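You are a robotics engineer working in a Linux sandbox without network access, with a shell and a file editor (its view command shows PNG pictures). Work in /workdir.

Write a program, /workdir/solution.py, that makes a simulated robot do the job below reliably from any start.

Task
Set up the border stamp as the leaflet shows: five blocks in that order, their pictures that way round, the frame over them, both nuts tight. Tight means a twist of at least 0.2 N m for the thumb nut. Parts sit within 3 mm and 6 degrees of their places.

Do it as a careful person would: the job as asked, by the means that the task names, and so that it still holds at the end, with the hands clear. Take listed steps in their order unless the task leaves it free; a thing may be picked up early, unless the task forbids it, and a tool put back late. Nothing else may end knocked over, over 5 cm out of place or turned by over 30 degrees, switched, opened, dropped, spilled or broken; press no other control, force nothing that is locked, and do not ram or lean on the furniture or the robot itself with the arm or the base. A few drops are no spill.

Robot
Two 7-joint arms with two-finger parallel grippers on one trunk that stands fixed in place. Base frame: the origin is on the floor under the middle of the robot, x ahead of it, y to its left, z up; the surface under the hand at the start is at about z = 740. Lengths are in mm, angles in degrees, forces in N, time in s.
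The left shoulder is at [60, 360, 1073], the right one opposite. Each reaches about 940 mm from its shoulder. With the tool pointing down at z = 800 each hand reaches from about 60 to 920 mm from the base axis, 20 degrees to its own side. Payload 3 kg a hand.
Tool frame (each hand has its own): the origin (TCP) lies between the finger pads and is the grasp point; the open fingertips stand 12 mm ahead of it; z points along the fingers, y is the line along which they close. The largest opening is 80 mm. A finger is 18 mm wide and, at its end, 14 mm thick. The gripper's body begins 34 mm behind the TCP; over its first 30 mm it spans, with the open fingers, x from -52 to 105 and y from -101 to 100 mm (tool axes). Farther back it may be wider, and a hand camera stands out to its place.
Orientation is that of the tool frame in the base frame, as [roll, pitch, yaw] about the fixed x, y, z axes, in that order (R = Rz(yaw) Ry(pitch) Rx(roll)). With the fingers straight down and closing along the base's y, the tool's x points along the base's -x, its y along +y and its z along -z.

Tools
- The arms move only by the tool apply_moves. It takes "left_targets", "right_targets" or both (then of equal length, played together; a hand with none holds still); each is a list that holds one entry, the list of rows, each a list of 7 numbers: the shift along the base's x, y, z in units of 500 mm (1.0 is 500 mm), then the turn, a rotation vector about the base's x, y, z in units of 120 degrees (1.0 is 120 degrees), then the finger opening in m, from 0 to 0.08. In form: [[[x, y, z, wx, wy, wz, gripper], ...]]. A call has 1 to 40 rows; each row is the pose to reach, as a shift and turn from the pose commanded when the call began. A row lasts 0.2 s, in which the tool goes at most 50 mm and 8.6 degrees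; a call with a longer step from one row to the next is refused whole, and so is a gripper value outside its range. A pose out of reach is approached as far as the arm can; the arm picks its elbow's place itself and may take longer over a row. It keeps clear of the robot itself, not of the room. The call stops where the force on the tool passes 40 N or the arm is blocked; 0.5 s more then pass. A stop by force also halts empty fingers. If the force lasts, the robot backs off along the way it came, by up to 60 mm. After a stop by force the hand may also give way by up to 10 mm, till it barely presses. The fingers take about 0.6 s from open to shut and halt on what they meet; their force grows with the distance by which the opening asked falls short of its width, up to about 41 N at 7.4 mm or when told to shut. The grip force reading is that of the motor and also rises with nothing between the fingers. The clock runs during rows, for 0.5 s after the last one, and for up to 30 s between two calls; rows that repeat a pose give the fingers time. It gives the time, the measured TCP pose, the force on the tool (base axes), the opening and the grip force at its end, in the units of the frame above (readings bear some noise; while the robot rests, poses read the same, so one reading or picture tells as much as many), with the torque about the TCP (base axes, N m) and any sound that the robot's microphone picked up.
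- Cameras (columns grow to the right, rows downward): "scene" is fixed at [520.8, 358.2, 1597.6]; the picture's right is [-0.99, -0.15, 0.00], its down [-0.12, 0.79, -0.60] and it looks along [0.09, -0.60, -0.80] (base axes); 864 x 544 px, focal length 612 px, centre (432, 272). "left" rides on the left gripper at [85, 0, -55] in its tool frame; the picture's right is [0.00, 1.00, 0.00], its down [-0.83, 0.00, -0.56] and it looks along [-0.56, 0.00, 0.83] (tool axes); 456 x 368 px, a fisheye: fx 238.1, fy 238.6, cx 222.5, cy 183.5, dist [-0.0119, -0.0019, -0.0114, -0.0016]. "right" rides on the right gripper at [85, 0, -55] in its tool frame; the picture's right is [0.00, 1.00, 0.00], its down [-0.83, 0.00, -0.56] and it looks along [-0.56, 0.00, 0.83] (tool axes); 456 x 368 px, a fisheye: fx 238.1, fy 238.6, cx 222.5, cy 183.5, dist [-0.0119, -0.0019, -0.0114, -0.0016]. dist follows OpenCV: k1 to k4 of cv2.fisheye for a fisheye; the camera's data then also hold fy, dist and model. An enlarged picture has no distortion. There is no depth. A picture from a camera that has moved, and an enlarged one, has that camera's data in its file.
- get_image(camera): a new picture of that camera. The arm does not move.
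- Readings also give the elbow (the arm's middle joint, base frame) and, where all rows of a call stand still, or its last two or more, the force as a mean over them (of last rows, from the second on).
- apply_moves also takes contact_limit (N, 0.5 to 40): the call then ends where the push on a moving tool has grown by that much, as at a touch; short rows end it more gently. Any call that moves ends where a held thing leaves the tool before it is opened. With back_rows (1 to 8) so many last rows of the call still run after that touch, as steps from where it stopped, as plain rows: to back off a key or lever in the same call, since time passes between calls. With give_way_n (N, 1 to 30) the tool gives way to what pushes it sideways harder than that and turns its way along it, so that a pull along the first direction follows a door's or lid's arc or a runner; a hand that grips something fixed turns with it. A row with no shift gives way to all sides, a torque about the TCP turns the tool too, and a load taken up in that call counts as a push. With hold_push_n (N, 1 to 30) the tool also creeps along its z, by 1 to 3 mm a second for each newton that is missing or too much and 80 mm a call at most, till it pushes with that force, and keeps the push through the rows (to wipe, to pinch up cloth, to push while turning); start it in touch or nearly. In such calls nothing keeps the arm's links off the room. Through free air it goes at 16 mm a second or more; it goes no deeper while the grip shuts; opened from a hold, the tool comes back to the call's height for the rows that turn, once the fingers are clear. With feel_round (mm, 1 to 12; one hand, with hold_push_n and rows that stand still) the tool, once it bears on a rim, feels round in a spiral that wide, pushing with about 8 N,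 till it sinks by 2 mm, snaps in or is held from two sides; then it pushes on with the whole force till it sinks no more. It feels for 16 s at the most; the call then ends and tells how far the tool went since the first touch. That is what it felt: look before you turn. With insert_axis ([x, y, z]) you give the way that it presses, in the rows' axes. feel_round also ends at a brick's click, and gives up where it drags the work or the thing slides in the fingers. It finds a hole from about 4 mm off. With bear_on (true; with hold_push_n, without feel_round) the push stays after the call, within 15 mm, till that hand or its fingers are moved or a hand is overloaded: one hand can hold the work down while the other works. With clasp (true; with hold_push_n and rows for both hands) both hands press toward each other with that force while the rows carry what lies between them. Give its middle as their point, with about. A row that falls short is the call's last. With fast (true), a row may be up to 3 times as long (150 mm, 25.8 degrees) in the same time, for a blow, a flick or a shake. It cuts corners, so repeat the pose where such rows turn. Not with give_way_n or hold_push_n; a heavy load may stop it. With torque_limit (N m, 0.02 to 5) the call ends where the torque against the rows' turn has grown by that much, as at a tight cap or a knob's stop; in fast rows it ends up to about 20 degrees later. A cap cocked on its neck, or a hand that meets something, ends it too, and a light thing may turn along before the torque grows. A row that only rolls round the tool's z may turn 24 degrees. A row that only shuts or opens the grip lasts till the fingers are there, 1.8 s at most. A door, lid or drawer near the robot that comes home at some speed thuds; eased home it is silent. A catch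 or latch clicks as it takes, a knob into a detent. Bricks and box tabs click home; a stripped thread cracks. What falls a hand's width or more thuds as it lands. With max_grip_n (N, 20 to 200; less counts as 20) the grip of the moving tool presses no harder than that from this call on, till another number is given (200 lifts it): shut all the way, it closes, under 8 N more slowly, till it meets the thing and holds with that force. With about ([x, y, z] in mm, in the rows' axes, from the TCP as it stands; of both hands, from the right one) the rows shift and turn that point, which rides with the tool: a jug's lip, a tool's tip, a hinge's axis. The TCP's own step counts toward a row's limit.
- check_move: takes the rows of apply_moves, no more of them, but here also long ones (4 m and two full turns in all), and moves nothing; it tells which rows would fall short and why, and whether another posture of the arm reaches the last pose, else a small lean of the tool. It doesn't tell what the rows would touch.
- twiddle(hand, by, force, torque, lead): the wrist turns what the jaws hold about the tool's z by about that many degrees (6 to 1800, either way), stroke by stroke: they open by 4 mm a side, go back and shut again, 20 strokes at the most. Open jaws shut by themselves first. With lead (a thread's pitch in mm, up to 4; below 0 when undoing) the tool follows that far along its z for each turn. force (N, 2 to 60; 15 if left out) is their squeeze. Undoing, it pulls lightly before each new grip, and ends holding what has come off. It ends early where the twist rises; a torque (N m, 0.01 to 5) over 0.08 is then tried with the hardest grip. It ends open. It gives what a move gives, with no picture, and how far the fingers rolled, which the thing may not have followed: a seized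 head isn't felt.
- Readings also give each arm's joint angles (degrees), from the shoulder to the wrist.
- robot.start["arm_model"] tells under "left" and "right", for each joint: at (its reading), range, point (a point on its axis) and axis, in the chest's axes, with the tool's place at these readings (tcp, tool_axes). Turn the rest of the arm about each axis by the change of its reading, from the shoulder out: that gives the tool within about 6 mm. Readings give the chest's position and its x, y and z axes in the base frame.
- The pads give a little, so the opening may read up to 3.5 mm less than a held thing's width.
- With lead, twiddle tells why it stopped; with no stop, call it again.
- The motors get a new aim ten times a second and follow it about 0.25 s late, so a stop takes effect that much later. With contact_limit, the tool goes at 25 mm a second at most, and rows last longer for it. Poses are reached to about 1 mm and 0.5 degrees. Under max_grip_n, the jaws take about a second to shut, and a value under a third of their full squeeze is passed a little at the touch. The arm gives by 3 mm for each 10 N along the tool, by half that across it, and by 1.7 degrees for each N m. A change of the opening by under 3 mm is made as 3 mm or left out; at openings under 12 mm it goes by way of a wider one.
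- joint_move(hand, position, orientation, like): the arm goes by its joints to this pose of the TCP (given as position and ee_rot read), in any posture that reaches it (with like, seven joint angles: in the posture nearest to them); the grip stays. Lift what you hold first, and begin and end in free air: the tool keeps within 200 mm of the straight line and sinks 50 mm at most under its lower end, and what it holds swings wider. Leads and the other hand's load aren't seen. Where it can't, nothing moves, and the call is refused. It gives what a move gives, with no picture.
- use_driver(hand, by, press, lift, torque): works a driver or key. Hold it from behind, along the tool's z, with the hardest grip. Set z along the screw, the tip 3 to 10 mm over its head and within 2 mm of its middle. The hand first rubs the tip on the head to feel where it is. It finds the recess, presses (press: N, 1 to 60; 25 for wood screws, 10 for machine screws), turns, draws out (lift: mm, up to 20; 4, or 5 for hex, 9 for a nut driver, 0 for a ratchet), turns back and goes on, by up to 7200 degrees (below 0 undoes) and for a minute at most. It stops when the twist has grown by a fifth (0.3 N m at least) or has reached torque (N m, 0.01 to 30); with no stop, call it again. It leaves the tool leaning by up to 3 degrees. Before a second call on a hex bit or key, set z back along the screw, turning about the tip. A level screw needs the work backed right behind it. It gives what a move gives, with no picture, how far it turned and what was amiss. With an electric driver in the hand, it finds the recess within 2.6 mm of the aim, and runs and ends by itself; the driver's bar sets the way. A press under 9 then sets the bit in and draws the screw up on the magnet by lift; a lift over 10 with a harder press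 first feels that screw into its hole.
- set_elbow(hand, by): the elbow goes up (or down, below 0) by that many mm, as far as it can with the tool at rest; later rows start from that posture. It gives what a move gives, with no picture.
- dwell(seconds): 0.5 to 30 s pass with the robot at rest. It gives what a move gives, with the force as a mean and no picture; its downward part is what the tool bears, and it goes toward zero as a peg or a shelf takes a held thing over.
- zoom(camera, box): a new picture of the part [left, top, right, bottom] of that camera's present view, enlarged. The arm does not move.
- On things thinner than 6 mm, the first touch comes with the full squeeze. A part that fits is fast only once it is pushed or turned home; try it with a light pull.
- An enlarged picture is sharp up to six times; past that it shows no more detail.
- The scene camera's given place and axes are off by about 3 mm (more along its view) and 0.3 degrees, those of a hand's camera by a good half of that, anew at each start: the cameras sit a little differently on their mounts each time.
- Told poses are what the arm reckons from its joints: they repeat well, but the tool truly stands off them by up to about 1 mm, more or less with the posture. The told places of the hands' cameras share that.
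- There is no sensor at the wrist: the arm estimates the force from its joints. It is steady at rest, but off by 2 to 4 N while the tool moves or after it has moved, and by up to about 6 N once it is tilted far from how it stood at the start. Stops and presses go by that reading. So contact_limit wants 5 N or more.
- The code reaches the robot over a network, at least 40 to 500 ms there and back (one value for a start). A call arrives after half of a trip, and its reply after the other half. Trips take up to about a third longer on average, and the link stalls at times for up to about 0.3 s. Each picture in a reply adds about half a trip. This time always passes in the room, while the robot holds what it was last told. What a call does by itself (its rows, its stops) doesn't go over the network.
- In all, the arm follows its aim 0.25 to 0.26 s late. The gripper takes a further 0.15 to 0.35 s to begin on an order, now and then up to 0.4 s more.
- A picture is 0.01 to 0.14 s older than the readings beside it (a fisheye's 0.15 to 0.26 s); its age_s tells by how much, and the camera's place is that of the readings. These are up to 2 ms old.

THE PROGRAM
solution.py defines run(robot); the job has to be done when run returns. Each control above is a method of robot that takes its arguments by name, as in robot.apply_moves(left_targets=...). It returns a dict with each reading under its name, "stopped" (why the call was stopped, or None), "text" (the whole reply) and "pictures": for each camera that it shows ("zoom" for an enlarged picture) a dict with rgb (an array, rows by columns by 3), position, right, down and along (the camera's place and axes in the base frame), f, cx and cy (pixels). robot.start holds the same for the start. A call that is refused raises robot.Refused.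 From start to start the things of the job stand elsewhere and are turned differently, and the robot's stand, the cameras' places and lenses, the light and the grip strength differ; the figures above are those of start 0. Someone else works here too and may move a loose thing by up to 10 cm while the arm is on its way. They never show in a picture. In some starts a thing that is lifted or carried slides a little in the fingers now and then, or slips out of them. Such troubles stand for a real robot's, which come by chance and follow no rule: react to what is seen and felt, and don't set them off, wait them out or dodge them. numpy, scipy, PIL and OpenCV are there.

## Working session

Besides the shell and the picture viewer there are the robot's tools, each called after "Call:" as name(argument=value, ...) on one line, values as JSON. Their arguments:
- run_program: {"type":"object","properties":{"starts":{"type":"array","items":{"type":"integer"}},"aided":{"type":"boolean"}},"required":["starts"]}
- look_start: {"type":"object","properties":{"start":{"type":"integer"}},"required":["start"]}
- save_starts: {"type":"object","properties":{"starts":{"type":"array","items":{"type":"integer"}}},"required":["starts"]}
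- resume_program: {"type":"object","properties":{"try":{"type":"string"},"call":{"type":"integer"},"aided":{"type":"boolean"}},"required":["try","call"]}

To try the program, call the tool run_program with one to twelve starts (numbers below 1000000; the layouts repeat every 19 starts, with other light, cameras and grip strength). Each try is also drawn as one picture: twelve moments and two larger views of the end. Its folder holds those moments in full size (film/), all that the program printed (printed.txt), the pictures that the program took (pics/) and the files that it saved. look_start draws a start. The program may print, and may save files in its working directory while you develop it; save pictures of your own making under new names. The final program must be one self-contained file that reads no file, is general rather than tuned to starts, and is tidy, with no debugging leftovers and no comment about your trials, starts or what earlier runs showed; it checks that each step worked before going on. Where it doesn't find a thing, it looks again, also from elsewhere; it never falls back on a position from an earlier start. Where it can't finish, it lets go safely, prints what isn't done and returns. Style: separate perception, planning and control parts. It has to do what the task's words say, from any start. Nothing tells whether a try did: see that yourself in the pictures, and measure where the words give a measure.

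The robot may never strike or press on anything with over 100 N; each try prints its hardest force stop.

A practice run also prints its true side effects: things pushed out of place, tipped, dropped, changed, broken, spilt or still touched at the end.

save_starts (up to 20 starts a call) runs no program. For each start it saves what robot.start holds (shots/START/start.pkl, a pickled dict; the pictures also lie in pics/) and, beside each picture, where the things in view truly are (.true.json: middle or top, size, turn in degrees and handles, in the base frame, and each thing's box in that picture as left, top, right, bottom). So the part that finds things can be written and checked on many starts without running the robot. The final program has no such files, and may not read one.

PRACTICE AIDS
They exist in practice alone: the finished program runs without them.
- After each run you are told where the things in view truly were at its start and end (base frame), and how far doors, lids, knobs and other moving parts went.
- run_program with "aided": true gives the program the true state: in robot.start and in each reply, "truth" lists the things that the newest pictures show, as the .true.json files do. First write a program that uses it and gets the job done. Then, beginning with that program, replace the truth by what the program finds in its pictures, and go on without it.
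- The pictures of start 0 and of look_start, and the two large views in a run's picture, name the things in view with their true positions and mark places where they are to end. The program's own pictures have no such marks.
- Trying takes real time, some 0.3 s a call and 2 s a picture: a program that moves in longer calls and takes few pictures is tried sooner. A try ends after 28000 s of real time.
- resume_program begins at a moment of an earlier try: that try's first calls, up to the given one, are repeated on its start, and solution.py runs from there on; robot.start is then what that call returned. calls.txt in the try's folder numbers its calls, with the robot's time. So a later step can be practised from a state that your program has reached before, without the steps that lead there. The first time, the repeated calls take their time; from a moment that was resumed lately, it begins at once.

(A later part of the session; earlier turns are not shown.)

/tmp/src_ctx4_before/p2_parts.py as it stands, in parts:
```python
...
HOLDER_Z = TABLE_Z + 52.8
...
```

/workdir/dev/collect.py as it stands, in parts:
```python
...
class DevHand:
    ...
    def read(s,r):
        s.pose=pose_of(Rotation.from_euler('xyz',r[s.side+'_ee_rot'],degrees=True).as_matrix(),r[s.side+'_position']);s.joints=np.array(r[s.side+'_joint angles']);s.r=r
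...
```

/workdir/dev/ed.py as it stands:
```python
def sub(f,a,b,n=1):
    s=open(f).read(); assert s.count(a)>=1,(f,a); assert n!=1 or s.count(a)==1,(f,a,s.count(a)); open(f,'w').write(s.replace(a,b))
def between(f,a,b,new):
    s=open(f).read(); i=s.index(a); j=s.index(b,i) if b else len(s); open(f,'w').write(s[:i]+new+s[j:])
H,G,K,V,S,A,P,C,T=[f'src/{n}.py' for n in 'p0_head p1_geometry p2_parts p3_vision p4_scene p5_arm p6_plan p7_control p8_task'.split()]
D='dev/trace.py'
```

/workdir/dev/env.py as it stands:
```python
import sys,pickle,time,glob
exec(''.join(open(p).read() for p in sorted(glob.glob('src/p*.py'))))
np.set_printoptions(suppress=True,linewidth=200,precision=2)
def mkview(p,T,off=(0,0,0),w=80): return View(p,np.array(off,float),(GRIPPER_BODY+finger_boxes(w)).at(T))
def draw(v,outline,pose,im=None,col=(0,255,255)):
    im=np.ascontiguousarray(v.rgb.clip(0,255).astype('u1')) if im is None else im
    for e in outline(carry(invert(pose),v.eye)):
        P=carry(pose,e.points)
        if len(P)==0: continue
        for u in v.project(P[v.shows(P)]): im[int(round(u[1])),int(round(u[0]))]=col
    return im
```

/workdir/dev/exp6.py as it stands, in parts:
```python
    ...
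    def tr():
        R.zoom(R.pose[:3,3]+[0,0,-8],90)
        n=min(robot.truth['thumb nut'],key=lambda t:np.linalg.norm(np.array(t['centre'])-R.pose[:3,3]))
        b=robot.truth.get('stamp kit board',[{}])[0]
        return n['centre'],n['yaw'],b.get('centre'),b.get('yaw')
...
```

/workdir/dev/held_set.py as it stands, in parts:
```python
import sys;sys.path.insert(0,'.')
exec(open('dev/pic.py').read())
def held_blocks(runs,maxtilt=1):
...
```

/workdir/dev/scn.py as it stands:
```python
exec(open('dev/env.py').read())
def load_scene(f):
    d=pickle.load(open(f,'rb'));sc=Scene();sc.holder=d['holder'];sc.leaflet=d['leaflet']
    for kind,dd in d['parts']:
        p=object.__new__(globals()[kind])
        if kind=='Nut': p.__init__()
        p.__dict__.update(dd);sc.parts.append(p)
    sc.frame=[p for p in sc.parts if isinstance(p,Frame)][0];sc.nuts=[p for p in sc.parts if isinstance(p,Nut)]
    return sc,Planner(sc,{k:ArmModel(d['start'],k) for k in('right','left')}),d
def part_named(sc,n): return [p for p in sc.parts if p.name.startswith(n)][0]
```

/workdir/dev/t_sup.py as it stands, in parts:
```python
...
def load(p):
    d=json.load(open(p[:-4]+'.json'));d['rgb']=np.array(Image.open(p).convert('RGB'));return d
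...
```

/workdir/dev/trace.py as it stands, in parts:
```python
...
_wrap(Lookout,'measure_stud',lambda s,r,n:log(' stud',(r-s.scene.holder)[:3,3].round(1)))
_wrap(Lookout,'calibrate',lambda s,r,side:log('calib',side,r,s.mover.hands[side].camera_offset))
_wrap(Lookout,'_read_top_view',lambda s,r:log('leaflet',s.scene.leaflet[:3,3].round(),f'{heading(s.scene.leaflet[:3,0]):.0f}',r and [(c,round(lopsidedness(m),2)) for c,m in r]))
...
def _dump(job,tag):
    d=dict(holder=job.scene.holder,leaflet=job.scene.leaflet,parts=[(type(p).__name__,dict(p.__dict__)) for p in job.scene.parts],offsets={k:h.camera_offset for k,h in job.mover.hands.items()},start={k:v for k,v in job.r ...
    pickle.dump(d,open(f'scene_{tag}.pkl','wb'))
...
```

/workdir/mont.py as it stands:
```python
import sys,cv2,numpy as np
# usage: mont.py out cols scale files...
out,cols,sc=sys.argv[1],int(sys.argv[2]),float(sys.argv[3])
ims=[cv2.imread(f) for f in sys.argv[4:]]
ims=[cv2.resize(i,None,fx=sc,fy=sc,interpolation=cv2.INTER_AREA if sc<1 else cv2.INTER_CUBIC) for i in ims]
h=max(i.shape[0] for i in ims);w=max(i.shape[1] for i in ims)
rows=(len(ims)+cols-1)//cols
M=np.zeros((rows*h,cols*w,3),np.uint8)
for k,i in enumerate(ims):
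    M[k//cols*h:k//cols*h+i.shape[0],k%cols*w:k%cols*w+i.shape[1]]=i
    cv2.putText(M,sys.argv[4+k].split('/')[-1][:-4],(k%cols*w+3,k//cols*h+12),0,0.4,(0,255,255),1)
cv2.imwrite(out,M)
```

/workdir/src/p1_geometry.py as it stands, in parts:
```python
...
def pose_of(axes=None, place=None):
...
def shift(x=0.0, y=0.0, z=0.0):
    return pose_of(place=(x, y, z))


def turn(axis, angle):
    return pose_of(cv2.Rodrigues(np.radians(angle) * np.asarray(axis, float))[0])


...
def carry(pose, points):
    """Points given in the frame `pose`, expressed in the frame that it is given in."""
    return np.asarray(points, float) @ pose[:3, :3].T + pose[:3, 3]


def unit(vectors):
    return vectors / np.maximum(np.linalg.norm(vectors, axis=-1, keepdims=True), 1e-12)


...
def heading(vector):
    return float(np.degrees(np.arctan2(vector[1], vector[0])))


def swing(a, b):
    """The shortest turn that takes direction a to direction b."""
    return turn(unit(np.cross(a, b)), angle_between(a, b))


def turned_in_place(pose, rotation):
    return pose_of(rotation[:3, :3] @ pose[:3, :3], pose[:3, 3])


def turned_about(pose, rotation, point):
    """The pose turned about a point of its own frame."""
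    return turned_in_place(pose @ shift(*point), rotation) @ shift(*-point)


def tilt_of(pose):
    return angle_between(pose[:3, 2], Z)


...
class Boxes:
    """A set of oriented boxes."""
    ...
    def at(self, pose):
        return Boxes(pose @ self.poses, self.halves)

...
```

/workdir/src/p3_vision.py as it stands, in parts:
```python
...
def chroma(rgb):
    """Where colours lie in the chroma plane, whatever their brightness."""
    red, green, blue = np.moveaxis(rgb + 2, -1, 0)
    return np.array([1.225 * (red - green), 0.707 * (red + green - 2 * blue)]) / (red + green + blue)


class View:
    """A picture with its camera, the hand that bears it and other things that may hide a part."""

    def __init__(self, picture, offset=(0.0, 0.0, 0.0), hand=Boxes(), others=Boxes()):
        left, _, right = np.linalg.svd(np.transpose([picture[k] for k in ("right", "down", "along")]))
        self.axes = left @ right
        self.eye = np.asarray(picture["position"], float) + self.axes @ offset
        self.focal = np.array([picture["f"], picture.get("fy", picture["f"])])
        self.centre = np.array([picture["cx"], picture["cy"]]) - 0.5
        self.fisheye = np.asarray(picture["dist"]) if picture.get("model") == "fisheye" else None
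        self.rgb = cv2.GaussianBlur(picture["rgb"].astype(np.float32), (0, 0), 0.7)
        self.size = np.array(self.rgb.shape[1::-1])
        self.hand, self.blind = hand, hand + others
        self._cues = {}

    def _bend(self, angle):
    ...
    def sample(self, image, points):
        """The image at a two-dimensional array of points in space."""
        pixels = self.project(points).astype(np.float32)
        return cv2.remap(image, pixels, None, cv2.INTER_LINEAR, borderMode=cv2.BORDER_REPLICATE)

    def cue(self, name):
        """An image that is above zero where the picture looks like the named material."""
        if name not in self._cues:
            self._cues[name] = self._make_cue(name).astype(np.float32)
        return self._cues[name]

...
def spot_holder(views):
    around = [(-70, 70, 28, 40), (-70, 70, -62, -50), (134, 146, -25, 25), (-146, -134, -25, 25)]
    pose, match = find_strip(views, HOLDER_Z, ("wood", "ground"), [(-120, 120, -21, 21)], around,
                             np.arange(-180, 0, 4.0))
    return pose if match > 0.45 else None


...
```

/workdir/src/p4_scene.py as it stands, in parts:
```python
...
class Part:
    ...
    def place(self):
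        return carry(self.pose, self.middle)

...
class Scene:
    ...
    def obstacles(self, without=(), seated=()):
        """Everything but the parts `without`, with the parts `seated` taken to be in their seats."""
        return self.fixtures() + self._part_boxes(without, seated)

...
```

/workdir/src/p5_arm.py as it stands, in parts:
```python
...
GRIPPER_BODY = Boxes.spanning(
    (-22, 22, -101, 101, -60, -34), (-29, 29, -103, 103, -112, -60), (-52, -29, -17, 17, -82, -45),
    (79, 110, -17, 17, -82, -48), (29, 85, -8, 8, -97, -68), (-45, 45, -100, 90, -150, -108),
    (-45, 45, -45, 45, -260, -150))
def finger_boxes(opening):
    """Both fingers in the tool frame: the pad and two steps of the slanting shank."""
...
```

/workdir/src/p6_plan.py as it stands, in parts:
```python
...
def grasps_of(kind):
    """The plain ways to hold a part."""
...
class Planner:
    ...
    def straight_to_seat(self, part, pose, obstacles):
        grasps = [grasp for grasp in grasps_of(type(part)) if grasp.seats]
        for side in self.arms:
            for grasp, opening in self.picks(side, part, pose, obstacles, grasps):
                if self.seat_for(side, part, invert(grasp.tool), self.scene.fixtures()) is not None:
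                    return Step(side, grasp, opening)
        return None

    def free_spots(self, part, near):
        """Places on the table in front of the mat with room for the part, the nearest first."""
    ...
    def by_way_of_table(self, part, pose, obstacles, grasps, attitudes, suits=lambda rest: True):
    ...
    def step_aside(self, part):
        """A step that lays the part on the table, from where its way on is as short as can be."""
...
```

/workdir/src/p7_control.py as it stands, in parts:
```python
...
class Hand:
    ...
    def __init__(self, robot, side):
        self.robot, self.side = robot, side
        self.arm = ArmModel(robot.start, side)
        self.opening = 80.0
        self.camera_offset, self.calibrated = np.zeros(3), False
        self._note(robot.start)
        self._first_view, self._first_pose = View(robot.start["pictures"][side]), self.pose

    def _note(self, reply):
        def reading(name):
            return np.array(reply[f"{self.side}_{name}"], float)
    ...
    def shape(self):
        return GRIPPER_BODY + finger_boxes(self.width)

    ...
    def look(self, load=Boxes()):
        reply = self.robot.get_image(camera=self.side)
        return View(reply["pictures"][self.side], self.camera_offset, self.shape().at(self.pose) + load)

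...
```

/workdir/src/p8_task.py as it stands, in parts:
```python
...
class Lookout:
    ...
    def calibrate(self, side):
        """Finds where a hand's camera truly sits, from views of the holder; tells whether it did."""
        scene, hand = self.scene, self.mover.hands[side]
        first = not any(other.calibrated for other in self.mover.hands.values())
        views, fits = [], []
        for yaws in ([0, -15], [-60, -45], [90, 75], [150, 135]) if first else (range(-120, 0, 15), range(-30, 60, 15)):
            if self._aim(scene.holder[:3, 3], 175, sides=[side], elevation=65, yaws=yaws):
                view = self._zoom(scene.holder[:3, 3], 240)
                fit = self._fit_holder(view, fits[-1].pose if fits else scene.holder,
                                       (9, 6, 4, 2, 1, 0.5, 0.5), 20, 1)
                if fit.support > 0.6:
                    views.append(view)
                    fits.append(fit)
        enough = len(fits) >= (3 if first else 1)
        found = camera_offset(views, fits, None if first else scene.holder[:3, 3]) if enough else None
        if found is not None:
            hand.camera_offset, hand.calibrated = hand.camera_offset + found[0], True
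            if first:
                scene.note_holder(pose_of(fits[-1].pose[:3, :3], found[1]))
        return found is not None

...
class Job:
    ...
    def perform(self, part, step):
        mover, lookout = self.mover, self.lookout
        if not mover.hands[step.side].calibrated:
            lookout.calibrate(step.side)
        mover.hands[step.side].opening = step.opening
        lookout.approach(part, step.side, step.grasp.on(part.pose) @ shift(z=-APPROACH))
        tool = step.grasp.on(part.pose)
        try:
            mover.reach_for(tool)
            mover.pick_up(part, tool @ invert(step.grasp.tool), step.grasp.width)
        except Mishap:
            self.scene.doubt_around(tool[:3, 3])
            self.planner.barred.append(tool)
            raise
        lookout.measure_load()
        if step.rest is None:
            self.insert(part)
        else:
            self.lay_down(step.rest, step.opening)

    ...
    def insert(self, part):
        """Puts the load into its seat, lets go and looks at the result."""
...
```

```bash
cd /workdir && cat > /tmp/wb2.py <<'E'
exec(open('dev/env.py').read())
from dev.util import load
import pickle,glob,json
def ref(rgb): return np.median(rgb[345:365,130:320].reshape(-1,3),axis=0)
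def hs(c):
    u,v=chroma(c);return np.degrees(np.arctan2(v,u)),np.hypot(u,v)
rows=[]
for run in sorted(glob.glob('runs/021_*')+glob.glob('runs/019_*')):
    meta=pickle.load(open(f'{run}/meta.pkl','rb'));fs=sorted(glob.glob(f'{run}/pics/*.png'))
    r=ref(load([f for f in fs[:3] if 'right' in f][0])['rgb'].astype(float))
    p=load(fs[3]);v=View(p);tr={t['name']:t for t in meta[0]['truth']}
    h=tr['stamp holder']['centre'];Hh=shift(h[0],h[1],HOLDER_Z)@turn(Z,-90)
    def samp(pts): return np.median(v.sample(v.rgb,carry(Hh,pts)[None])[0],axis=0)
    wood=samp([(x,y,0) for x in(-85,-78,78,85) for y in(-12,0,12)])
    frame=samp([(x,y-82,-31) for x in(-85,-78,78,85) for y in(-10,0,10)])
    mat=samp([(x,y,-46) for x in range(-300,300,37) for y in(-100,-40,50,90)])
    table=samp([(x,y,-52) for x in range(-200,200,37) for y in(-160,-190)])
    g=r.mean()/r
    rows.append([np.r_[chroma(c),chroma(c*g)] for c in (wood,frame,mat,table)])
    print(run[5:],(r/r.mean()).round(2),*[f'| {hs(c)[0]:.0f} {hs(c)[1]:.2f} > {hs(c*g)[0]:.0f} {hs(c*g)[1]:.2f}' for c in (wood,frame,mat,table)])
rows=np.array(rows);np.set_printoptions(precision=3);print(rows.mean(0));print(rows.std(0))
E
python3 /tmp/wb2.py
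```

```text
019_start0 [1.06 1.   0.93] | 51 0.25 > 51 0.20 | 59 0.02 > -114 0.03 | 164 0.08 > -165 0.10 | -114 0.10 > -113 0.15
019_start10 [1.03 0.99 0.98] | 50 0.23 > 51 0.21 | 46 0.01 > -129 0.02 | -167 0.10 > -161 0.12 | -111 0.14 > -113 0.16
019_start16 [1.05 1.01 0.94] | 51 0.26 > 50 0.22 | 77 0.01 > -114 0.04 | -179 0.09 > -158 0.12 | -114 0.13 > -112 0.17
019_start18 [1.1  1.01 0.9 ] | 53 0.31 > 52 0.23 | 65 0.03 > -115 0.05 | 145 0.09 > -170 0.11 | -116 0.07 > -113 0.16
019_start3 [1.   1.02 0.98] | 55 0.23 > 52 0.22 | 107 0.01 > -56 0.01 | 176 0.11 > -177 0.10 | -118 0.14 > -113 0.15
019_start4 [1.05 1.02 0.93] | 55 0.25 > 53 0.21 | 71 0.02 > -98 0.03 | 176 0.11 > -161 0.12 | -119 0.11 > -112 0.15
021_start1 [1.02 0.99 0.99] | 50 0.23 > 53 0.21 | 40 0.01 > -178 0.01 | -164 0.09 > -164 0.10 | -112 0.14 > -116 0.15
021_start10 [1.03 0.99 0.98] | 50 0.24 > 51 0.21 | 48 0.01 > -130 0.01 | -167 0.10 > -160 0.11 | -110 0.14 > -112 0.16
021_start12 [1.02 1.01 0.98] | 54 0.25 > 53 0.24 | 92 0.00 > -103 0.01 | -166 0.11 > -159 0.12 | -113 0.14 > -111 0.16
021_start13 [1.05 1.01 0.94] | 53 0.26 > 51 0.22 | 69 0.01 > -109 0.03 | 179 0.09 > -161 0.11 | -117 0.12 > -114 0.16
021_start14 [1.08 1.01 0.91] | 52 0.27 > 51 0.21 | 54 0.03 > -105 0.04 | 164 0.10 > -163 0.12 | -117 0.09 > -114 0.16
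021_start15 [1.07 1.02 0.91] | 55 0.28 > 52 0.22 | 74 0.03 > -103 0.04 | 160 0.10 > -164 0.11 | -123 0.08 > -112 0.15
021_start16 [1.05 1.01 0.94] | 52 0.26 > 51 0.22 | 72 0.01 > -113 0.04 | -179 0.09 > -157 0.12 | -114 0.13 > -112 0.17
021_start17 [1.08 1.02 0.9 ] | 55 0.29 > 52 0.22 | 79 0.03 > -110 0.04 | 162 0.10 > -160 0.12 | -123 0.09 > -113 0.16
021_start18 [1.1  1.01 0.9 ] | 53 0.31 > 52 0.23 | 64 0.03 > -114 0.05 | 149 0.09 > -167 0.11 | -117 0.07 > -114 0.16
021_start4 [1.05 1.02 0.93] | 55 0.25 > 52 0.21 | 72 0.02 > -99 0.03 | 176 0.11 > -162 0.12 | -119 0.11 > -112 0.15
021_start5 [0.99 1.03 0.98] | 56 0.20 > 50 0.20 | -159 0.01 > -77 0.02 | -164 0.12 > -155 0.11 | -119 0.15 > -112 0.16
021_start7 [1.1  0.99 0.9 ] | 51 0.29 > 51 0.21 | 55 0.04 > -118 0.04 | 150 0.07 > -164 0.10 | -109 0.08 > -113 0.16
[[ 0.156  0.206  0.135  0.17 ]
 [ 0.006  0.016 -0.01  -0.028]
 [-0.093  0.008 -0.106 -0.034]
 [-0.048 -0.101 -0.061 -0.146]]
[[0.018 0.022 0.005 0.009]
 [0.008 0.011 0.007 0.014]
 [0.014 0.026 0.005 0.01 ]
 [0.011 0.025 0.003 0.007]]
```

```bash
cd /workdir && rm -rf /tmp/src_ctx5_before && cp -r src /tmp/src_ctx5_before && cat > /tmp/e.py <<'E'
exec(open('dev/ed.py').read())
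sub(V,'''class View:
    """A picture with its camera, the hand that bears it and other things that may hide a part."""

    def __init__(self, picture, offset=(0.0, 0.0, 0.0), hand=Boxes(), others=Boxes()):
        left, _, right = np.linalg.svd(np.transpose([picture[k] for k in ("right", "down", "along")]))
        self.axes = left @ right
        self.eye = np.asarray(picture["position"], float) + self.axes @ offset
''','''class Camera:
    """What sets a hand's camera apart: how far off its told place it sits, and its colour cast."""

    GRIPPER_TINT = np.array([1.03, 1.005, 0.965])  # of the grey body along the picture's lower edge

    def __init__(self, picture):
        self.offset, self.calibrated = np.zeros(3), False
        rows, columns, _ = picture["rgb"].shape
        strip = picture["rgb"][int(0.94 * rows):, int(0.3 * columns):int(0.7 * columns)]
        gains = self.GRIPPER_TINT / (np.median(strip, axis=(0, 1)) + 1.0)
        self.gains = (gains / gains.mean()).astype(np.float32)

    def balanced(self, rgb):
        return np.minimum(rgb * self.gains, 255 * self.gains.min())


class View:
    """A picture with its camera, the hand that bears it and other things that may hide a part."""

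    def __init__(self, picture, camera, hand=Boxes(), others=Boxes()):
        left, _, right = np.linalg.svd(np.transpose([picture[k] for k in ("right", "down", "along")]))
        self.axes = left @ right
        self.eye = np.asarray(picture["position"], float) + self.axes @ camera.offset
''')
sub(V,'cv2.GaussianBlur(picture["rgb"].astype(np.float32), (0, 0), 0.7)','cv2.GaussianBlur(camera.balanced(picture["rgb"]), (0, 0), 0.7)')
sub(C,'''        self.camera_offset, self.calibrated = np.zeros(3), False
        self._note(robot.start)
        self._first_view, self._first_pose = View(robot.start["pictures"][side]), self.pose
''','''        self._note(robot.start)
        picture = robot.start["pictures"][side]
        self.camera = Camera(picture)
        self._first_view, self._first_pose = View(picture, self.camera), self.pose
''')
sub(C,'self.camera_offset, self.shape()','self.camera, self.shape()',2)
sub(T,'first = not any(other.calibrated for','first = not any(other.camera.calibrated for')
sub(T,'hand.camera_offset, hand.calibrated = hand.camera_offset + found[0], True','hand.camera.offset, hand.camera.calibrated = hand.camera.offset + found[0], True')
sub(T,'mover.hands[step.side].calibrated','mover.hands[step.side].camera.calibrated')
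sub(D,'s.mover.hands[side].camera_offset','s.mover.hands[side].camera.offset')
sub(D,'h.camera_offset','h.camera.offset')
E
python3 /tmp/e.py && cat > dev/pic.py <<'E'
exec(open('dev/scn.py').read())
from dev.util import load
from functools import lru_cache
@lru_cache(None)
def run_info(run):
    fs=sorted(glob.glob(f'{run}/pics/*.png'));cams={s:Camera(load([f for f in fs[:3] if s in f][0])) for s in('right','left')}
    ds=sorted(glob.glob(f'{run}/scene_*.pkl'),key=lambda f:int('0'+''.join(c for c in f.split('scene_')[-1] if c.isdigit())))
    if ds:
        for s,o in pickle.load(open(ds[-1],'rb'))['offsets'].items(): cams[s].offset=o
    return fs,cams,{m['k']:m for m in pickle.load(open(f'{run}/meta.pkl','rb'))}
def run_pic(run,k,others=None,raw=False):
    fs,cams,metas=run_info(run);meta=metas[k];cam=cams[meta['side']]
    if raw: cam=__import__('copy').copy(cam);cam.offset=np.zeros(3)
    p=load(fs[k+2])
    pos,rot,w=meta['tool'];T=pose_of(Rotation.from_euler('xyz',rot,degrees=True).as_matrix(),pos)
    v=View(p,cam,(GRIPPER_BODY+finger_boxes(w)).at(T),others or Boxes())
    return v,T,meta['truth']
E
cat > /tmp/t.py <<'E'
import sys;sys.path.insert(0,'.')
exec(open('dev/pic.py').read())
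ims=[]
_fs=find_strip
def find_strip(*a):
    global M
    r=_fs(*a);M=r[1];return r
for run in sorted(glob.glob('runs/021_*')+glob.glob('runs/019_*')):
    v,T,tr=run_pic(run,1,raw=True);h=[t for t in tr if 'holder' in t['name']][0]['centre']
    p=spot_holder([v]);print(run,round(M,2),None if p is None else ((p[:2,3]-h[:2]).round(),heading(p[:3,0])))
    if run[-2:] in('t7','12','18'):
        ims.append(np.hstack([v.rgb.astype('u1')]+[np.repeat(((v.cue(c)+1)*127).clip(0,255).astype('u1')[...,None],3,2) for c in('wood','ground')]))
cv2.imwrite('/tmp/m.png',np.vstack(ims[:3])[...,::-1])
E
python3 /tmp/t.py
```

```text
runs/019_start0 0.73 (array([ 4., -1.]), -88.0)
runs/019_start10 0.86 (array([-4.,  2.]), -88.0)
runs/019_start16 0.9 (array([-1., 10.]), -92.0)
runs/019_start18 0.93 (array([-4., -1.]), -88.0)
runs/019_start3 0.89 (array([-1., -1.]), -92.0)
runs/019_start4 0.93 (array([4., 1.]), -92.0)
runs/021_start1 0.95 (array([-1., -1.]), -88.0)
runs/021_start10 0.85 (array([-1.,  2.]), -88.0)
runs/021_start12 0.87 (array([ 4., 15.]), -92.0)
runs/021_start13 0.95 (array([2., 2.]), -88.0)
runs/021_start14 0.92 (array([ 1., -1.]), -88.0)
runs/021_start15 0.86 (array([4., 4.]), -92.0)
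runs/021_start16 0.92 (array([-1.,  7.]), -88.0)
runs/021_start17 0.85 (array([-1., -1.]), -88.0)
runs/021_start18 0.93 (array([-1., -1.]), -88.0)
runs/021_start4 0.91 (array([4., 1.]), -92.0)
runs/021_start5 0.88 (array([4., 2.]), -88.0)
runs/021_start7 0.89 (array([4., 2.]), -92.0)
```

View /tmp/m.png

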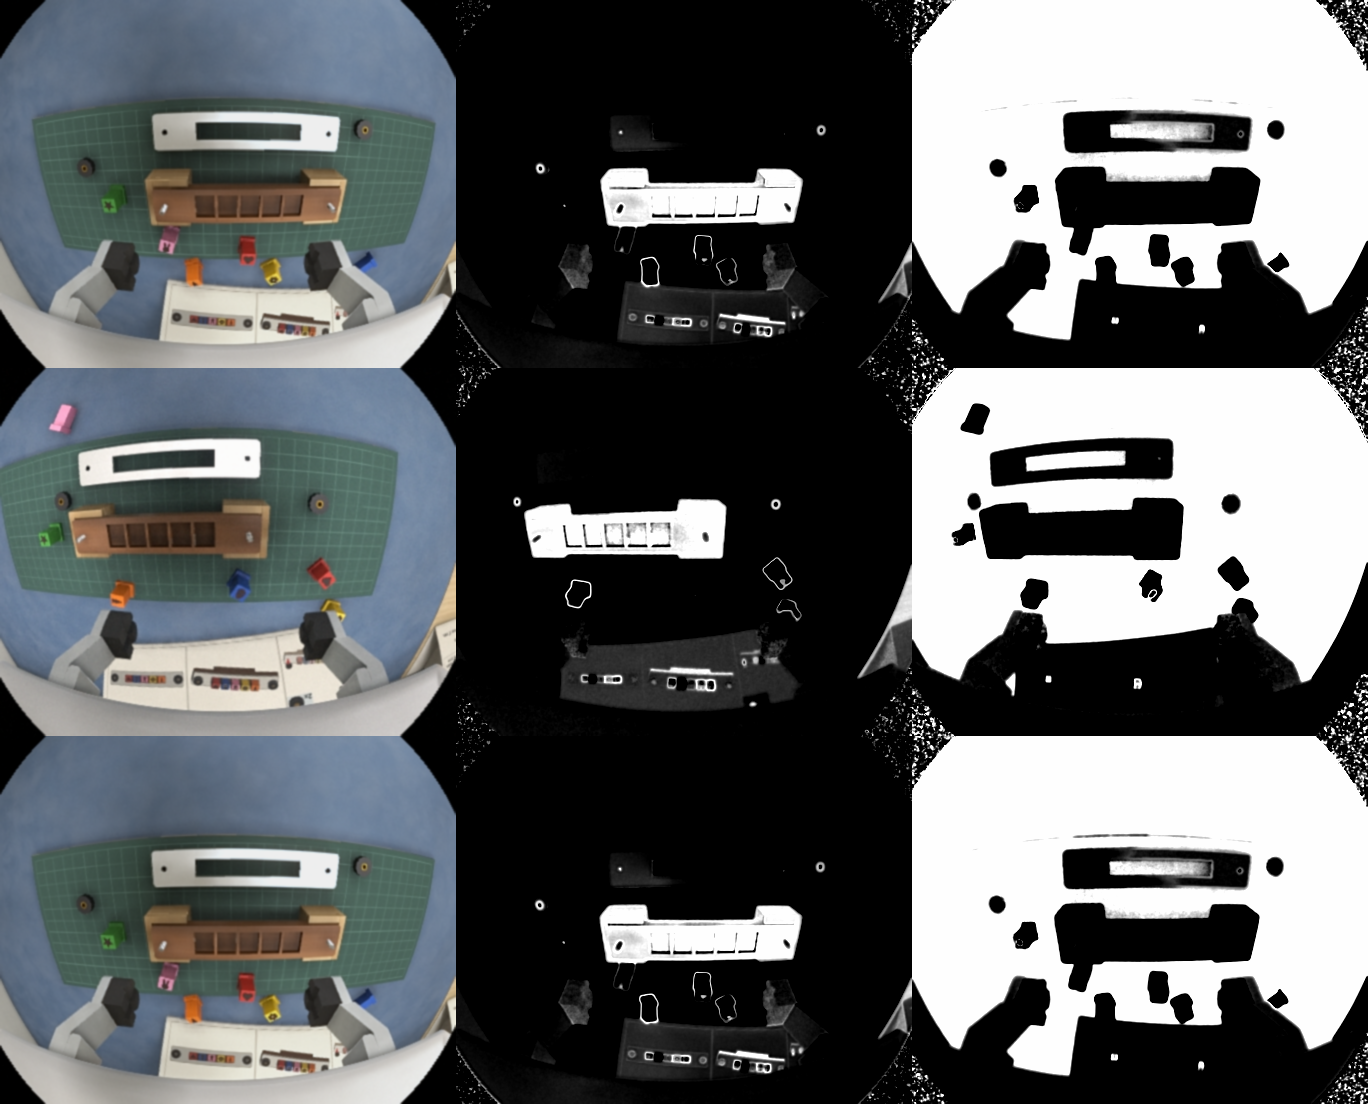

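```bash
cd /workdir; grep -n -m1 "STEP yellow" runs/021_start15/out.txt; grep -A42 -m1 "STEP yellow" runs/021_start15/out.txt | cut -c1-170
```

```text
35:[92 p31 t144] STEP yellow block right lean12 w20 skew0 open35 rest[464.   1. 752.] tilt98
[92 p31 t144] STEP yellow block right lean12 w20 skew0 open35 rest[464.   1. 752.] tilt98
[94 p32 t150]  see yellow block 1 r1.00 [ 813. -149.  752.] err[ 0.3 -1.1  0.1] yaw179 tilt98/98 
[101 p32 t160]  picked w 19.3
[102 p33 t160]  load h1.00 [0.6 0.1] err[-0.7 -1.6  0. ] yaw-180 tilt98/98 w 19.3
[104 p34 t165]  load h1.00 [0.6 0. ] err[-0.4 -1.  -0.2] yaw180 tilt98/98 w 19.3
[109 p34 t173]  lowered -0.0
[113 p35 t178]  see yellow block 1 r1.00 [464.   0. 753.] err[-0.6 -0.6  0.9] yaw180 tilt98/98 
[115 p36 t182]  see yellow block 2 r1.00 [465.   0. 752.] err[ 0.2 -0.6  0.1] yaw180 tilt98/98 
[115 p36 t182] STEP yellow block right lean2 w20 skew0 open35 rest[464.   1. 752.] tilt98
[117 p37 t187]  see yellow block 1 r0.89 [465.   1. 753.] err[ 0.5 -0.2  0.5] yaw180 tilt98/98 
[124 p37 t198]  picked w 19.6
[125 p38 t198]  load h0.96 [0.7 0.2] err[ 1.4 -0.6  0.1] yaw-179 tilt98/97 w 19.6
[127 p39 t199]  load h0.95 [0.4 0. ] err[ 1.2 -0.1  0.4] yaw-179 tilt98/97 w 19.6
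[132 p39 t207]  lowered 0.1
[136 p40 t212]  see yellow block 1 r0.90 [464.   1. 753.] err[ 0.9 -0.3  1.1] yaw-180 tilt99/98 
[138 p41 t216]  see yellow block 2 r0.95 [464.   0. 752.] err[ 0.2 -0.6  0.3] yaw-179 tilt99/98 
[138 p41 t216] STEP yellow block right lean9 w20 skew0 open35 rest[464.   1. 752.] tilt98
[140 p42 t220]  see yellow block 1 r0.96 [464.   1. 753.] err[ 0.5 -0.5  0.5] yaw-179 tilt99/98 
[147 p42 t231]  picked w 19.3
[148 p43 t231]  load h1.00 [0.3 0.3] err[ 0.7 -0.4 -0.1] yaw-179 tilt99/98 w 19.3
[150 p44 t233]  load h1.00 [0.6 0. ] err[ 0.8 -0.9  0.9] yaw180 tilt98/97 w 19.3
[155 p44 t241]  lowered 0.9
[159 p45 t246]  see yellow block 1 r0.92 [464.   1. 753.] err[0.9 0.  0.8] yaw179 tilt100/98 
[161 p46 t249]  see yellow block 2 r0.96 [464.   1. 752.] err[ 0.8 -0.3  0.1] yaw-180 tilt99/98 
[161 p46 t249] STEP yellow block right lean9 w20 skew0 open35 rest[464.   1. 752.] tilt98
[163 p47 t254]  see yellow block 1 r0.98 [464.   1. 753.] err[ 0.9 -0.2  0.5] yaw180 tilt98/98 
[170 p47 t265]  picked w 19.3
[171 p48 t265]  load h1.00 [0.7 0.1] err[ 0.8 -0.2  0.3] yaw180 tilt99/98 w 19.3
[173 p49 t266]  load h1.00 [0.4 0. ] err[ 0.6 -0.3  0.2] yaw-180 tilt98/98 w 19.3
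[178 p49 t275]  lowered 0.7
[182 p50 t280]  see yellow block 1 r0.90 [464.   2. 753.] err[ 1.5 -0.4  0.9] yaw179 tilt101/98 
[184 p51 t284]  see yellow block 2 r0.94 [463.   1. 752.] err[ 0.9 -0.6  0.1] yaw-180 tilt99/98 
[184 p51 t284] STEP yellow block right lean2 w20 skew0 open35 rest[464.   1. 752.] tilt98
[186 p52 t288]  see yellow block 1 r0.93 [464.   1. 753.] err[ 1.1 -0.7  0.5] yaw180 tilt99/98 
[193 p52 t299]  picked w 19.3
[194 p53 t299]  load h0.98 [0.5 0.4] err[ 0.8 -0.5  0.3] yaw179 tilt99/98 w 19.3
[196 p54 t300]  load h0.98 [0.3 0. ] err[ 0.6 -0.1  0.3] yaw179 tilt98/97 w 19.3
[201 p54 t309]  lowered 0.1
[205 p55 t313]  see yellow block 1 r0.89 [464.   1. 753.] err[ 1.5 -0.4  1.2] yaw180 tilt100/98 
[207 p56 t317]  see yellow block 2 r0.94 [463.   0. 752.] err[ 1.1 -0.6 -0.1] yaw-180 tilt98/98 
[207 p56 t317] STEP yellow block right lean9 w20 skew0 open35 rest[464.   1. 752.] tilt98
[209 p57 t322]  see yellow block 1 r0.96 [463.   0. 753.] err[ 1.1 -0.8  0.6] yaw180 tilt98/98 
[216 p57 t333]  picked w 19.3
```

```bash
cd /workdir && grep -n "right nut" runs/021_start1/out.txt | head -3 | cut -c1-170; grep -A24 -m1 "STEP right nut" runs/021_start1/out.txt | cut -c1-200; tail -5 runs/021_start1/out.txt | cut -c1-200
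```

```text
26:[66 p25 t108] STEP right nut right lean5 w26 skew0 open41 rest[ 512. -400.  749.] tilt10
27:[68 p26 t113]  see right nut 1 r0.89 [ 571. -422.  751.] err[-0.5  0.  -0.2] yaw-134 tilt41/42 
31:[77 p27 t126] MISHAP the right nut has slipped out of the fingers
[66 p25 t108] STEP right nut right lean5 w26 skew0 open41 rest[ 512. -400.  749.] tilt10
[68 p26 t113]  see right nut 1 r0.89 [ 571. -422.  751.] err[-0.5  0.  -0.2] yaw-134 tilt41/42 
[75 p26 t124]  picked w 25.7
[76 p27 t124]  load h0.74 [1.5 2.8] err[-1.5  0.1 -1.8] yaw-133 tilt44/41 w 25.7
[77 p27 t126]    stopped: apply_moves stopped in row 6 (right hand): the held thing left the tool; the commanded pose is now the measured one 
[77 p27 t126] MISHAP the right nut has slipped out of the fingers
[79 p28 t127]  see right nut 1 l- NOT at [ 558. -417.  760.]
[82 p29 t136]  see right nut 1 l- NOT at [ 558. -417.  760.]
[90 p32 t152]  see right nut 1 l- NOT at [ 293. -212.  758.]
[92 p33 t156]  see right nut 1 l- NOT at [ 293. -212.  758.]
[96 p35 t162]  see right nut 1 l- NOT at [624. -77. 758.]
[98 p36 t166]  see right nut 1 l- NOT at [624. -77. 758.]
[100 p37 t168]  see right nut 1 l- NOT at [ 624. -232.  758.]
[102 p38 t172]  see right nut 1 l- NOT at [ 624. -232.  758.]
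[108 p40 t187]  see right nut 1 l- NOT at [ 579. -720.  758.]
[110 p41 t189]  see right nut 1 l- NOT at [ 579. -720.  758.]
[112 p42 t192]  see right nut 1 l- NOT at [ 786. -341.  758.]
[115 p43 t201]  see right nut 1 l- NOT at [ 786. -341.  758.]
[119 p45 t206]  see right nut 1 l- NOT at [ 499. -248.  758.]
[122 p46 t215]  see right nut 1 l- NOT at [ 499. -248.  758.]
[126 p48 t221]  see right nut 1 l- NOT at [ 914. -357.  758.]
[128 p49 t225]  see right nut 1 l- NOT at [ 914. -357.  758.]
[130 p50 t228]  see right nut 1 l- NOT at [ 538. -255.  758.]
[132 p51 t232]  see right nut 1 l- NOT at [ 538. -255.  758.]
[137 p53 t244]  see right nut 1 l- NOT at [ 780. -392.  758.]
[591 p266 t1021]  see right nut 1 l- NOT at [535. -34. 758.]
[593 p267 t1025]  see right nut 1 l- NOT at [535. -34. 758.]
[600 p269 t1042]  see right nut 1 l- NOT at [646. 450. 758.]
[602 p270 t1044]  see right nut 1 l- NOT at [646. 450. 758.]
[603 p270 t1049] END real 1575s
```

```bash
cd /workdir && python3 mont.py /tmp/m.png 4 0.75 $(ls runs/021_start1/pics/*.png | sed -n '29,30p;42,44p') runs/021_start1/film/11*; cat > /tmp/t.py <<'E'
import sys;sys.path.insert(0,'.')
exec(open('dev/scn.py').read())
sc,pl,d=load_scene('runs/021_start15/scene_survey.pkl')
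for p in sc.parts: print(p.name,p.place.round(),round(tilt_of(p.pose)),p.oriented)
print(sc.holder[:3,3])
y=part_named(sc,'yellow');print(y.pose.round(2))
st=pl.step_aside(y);print(st.rest.round(2));y.pose=st.rest
ob=sc.obstacles(without=[y]);plain=grasps_of(Block)
s2=pl.by_way_of_table(y,y.pose,ob,plain,[np.eye(4)]);print(s2.side,s2.grasp.tool.round(2),s2.rest.round(2))
for a in range(0,360,30):
    print(a,pl.straight_to_seat(y,turned_in_place(s2.rest,turn(Z,a)),ob) is not None,end='; ')
print(pl.free_spots(y,y.place))
E
python3 /tmp/t.py
```

```text
orange block [ 598. -415.  767.] 0 True
yellow block [ 813. -149.  752.] 98 True
pink block [ 778. -459.  763.] 20 True
blue block [727. -64. 766.] 0 True
red block [658.  94. 767.] 0 True
frame [ 566. -199.  760.] 2 True
left nut [616. -41. 754.] 0 True
right nut [ 706. -526.  753.] 0 True
green block [ 652. -380.  766.] 0 True
[ 648.28 -199.38  792.8 ]
[[   0.03    0.14    0.99  794.08]
 [   1.     -0.     -0.03 -148.41]
 [  -0.      0.99   -0.14  754.64]
 [   0.      0.      0.      1.  ]]
[[  -0.98    0.03    0.2   459.49]
 [   0.21    0.14    0.97 -167.51]
 [   0.      0.99   -0.14  755.11]
 [   0.      0.      0.      1.  ]]
left [[-0.   -1.   -0.    0.  ]
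 [-0.34  0.   -0.94  6.58]
 [ 0.94  0.   -0.34 26.39]
 [ 0.    0.    0.    1.  ]] [[  -0.85   -0.52    0.09  461.62]
 [   0.53   -0.84    0.15 -151.9 ]
 [   0.      0.17    0.98  742.43]
 [   0.      0.      0.      1.  ]]
0 True; 30 True; 60 True; 90 True; 120 True; 150 True; 180 True; 210 True; 240 True; 270 True; 300 True; 330 True; [array([ 463.36, -149.09,  750.  ]), array([ 413.36, -149.02,  750.  ]), array([ 413.28, -199.02,  750.  ]), array([463.52, -49.09, 750.  ])]
```

View /tmp/m.png

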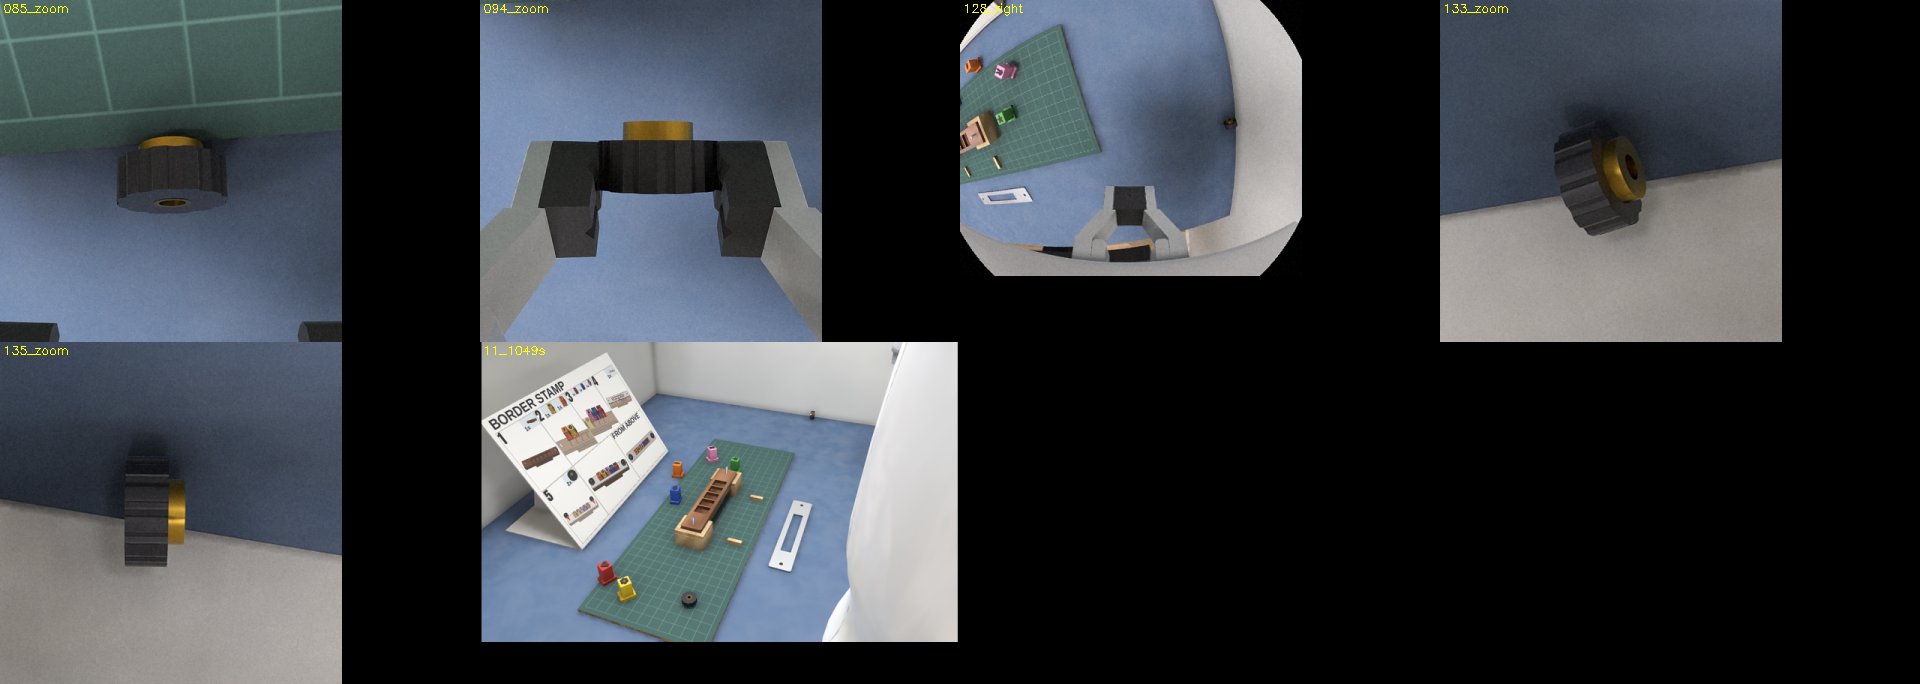

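```bash
cd /workdir; grep -E "STEP|see frame" runs/021_start15/out.txt | head -6 | cut -c1-150; cat > /tmp/t.py <<'E'
import sys;sys.path.insert(0,'.')
exec(open('dev/scn.py').read())
sc,pl,d=load_scene('runs/021_start15/scene_survey.pkl')
f=sc.frame;st=pl.step_aside(f);f.pose=st.rest;print(f.place)
o=part_named(sc,'orange');o.pose=sc.holder@o.seat;o.seated=True
y=part_named(sc,'yellow')
st=pl.step_aside(y);print(st.rest.round(2));y.pose=st.rest
ob=sc.obstacles(without=[y]);plain=grasps_of(Block)
s2=pl.by_way_of_table(y,y.pose,ob,plain,[np.eye(4)]);print(s2.side,s2.grasp.tool.round(2),s2.rest.round(2))
for a in range(0,360,30):
    print(a,pl.straight_to_seat(y,turned_in_place(s2.rest,turn(Z,a)),ob) is not None,end='; ')
print(pl.free_spots(y,y.place))
s3=pl.step_aside(y);print(s3.side,tilt_of(s3.rest))
for dz,dt,dyaw in itertools.product((0,0.8),(0,1,2),(0,)):
    y.pose=shift(z=dz)@turned_about(st.rest,swing(st.rest[:3,2],unit(st.rest[:3,2]-np.radians(dt)*Z)),y.middle) if dt else shift(z=dz)@st.rest
    s3=pl.step_aside(y);print(dz,round(tilt_of(y.pose)),s3.side,round(tilt_of(s3.rest)))
E
python3 /tmp/t.py
```

```text
[33 p16 t56]  see frame 1 l1.00 [ 566. -199.  760.] err[ 0.3 -0.2  0.8] yaw-0 tilt2/0 
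[46 p22 t76] STEP frame right lean2 w44 skew0 open59 rest[ 463. -199.  742.] tilt0
[49 p23 t83]  see frame 1 r0.99 [ 567. -199.  760.] err[ 0.5 -0.3  0.8] yaw-0 tilt2/0 
[66 p25 t108] STEP orange block right lean0 w20 skew0 open35 seat
[92 p31 t144] STEP yellow block right lean12 w20 skew0 open35 rest[464.   1. 752.] tilt98
[115 p36 t182] STEP yellow block right lean2 w20 skew0 open35 rest[464.   1. 752.] tilt98
[ 463.28 -199.09  742.5 ]
[[  0.03   0.14   0.99 444.79]
 [  1.    -0.    -0.03   1.52]
 [  0.     0.99  -0.14 755.11]
 [  0.     0.     0.     1.  ]]
right [[-0.   -1.   -0.    0.  ]
 [-0.34  0.   -0.94  9.4 ]
 [ 0.94  0.   -0.34 27.42]
 [ 0.    0.    0.    1.  ]] [[  0.67  -0.73   0.13 461.14]
 [  0.74   0.66  -0.12   3.11]
 [  0.     0.17   0.98 742.43]
 [  0.     0.     0.     1.  ]]
0 True; 30 True; 60 True; 90 True; 120 True; 150 True; 180 True; 210 True; 240 True; 270 True; 300 True; 330 True; [array([463.6 ,   0.91, 750.  ]), array([413.6 ,   0.98, 750.  ]), array([463.75, 100.91, 750.  ]), array([ 462.97, -399.09,  750.  ])]
right 9.999999999999975
0 98 right 10
0 99 right 98
0 100 right 98
0.8 98 right 10
0.8 99 right 98
0.8 100 right 98
```

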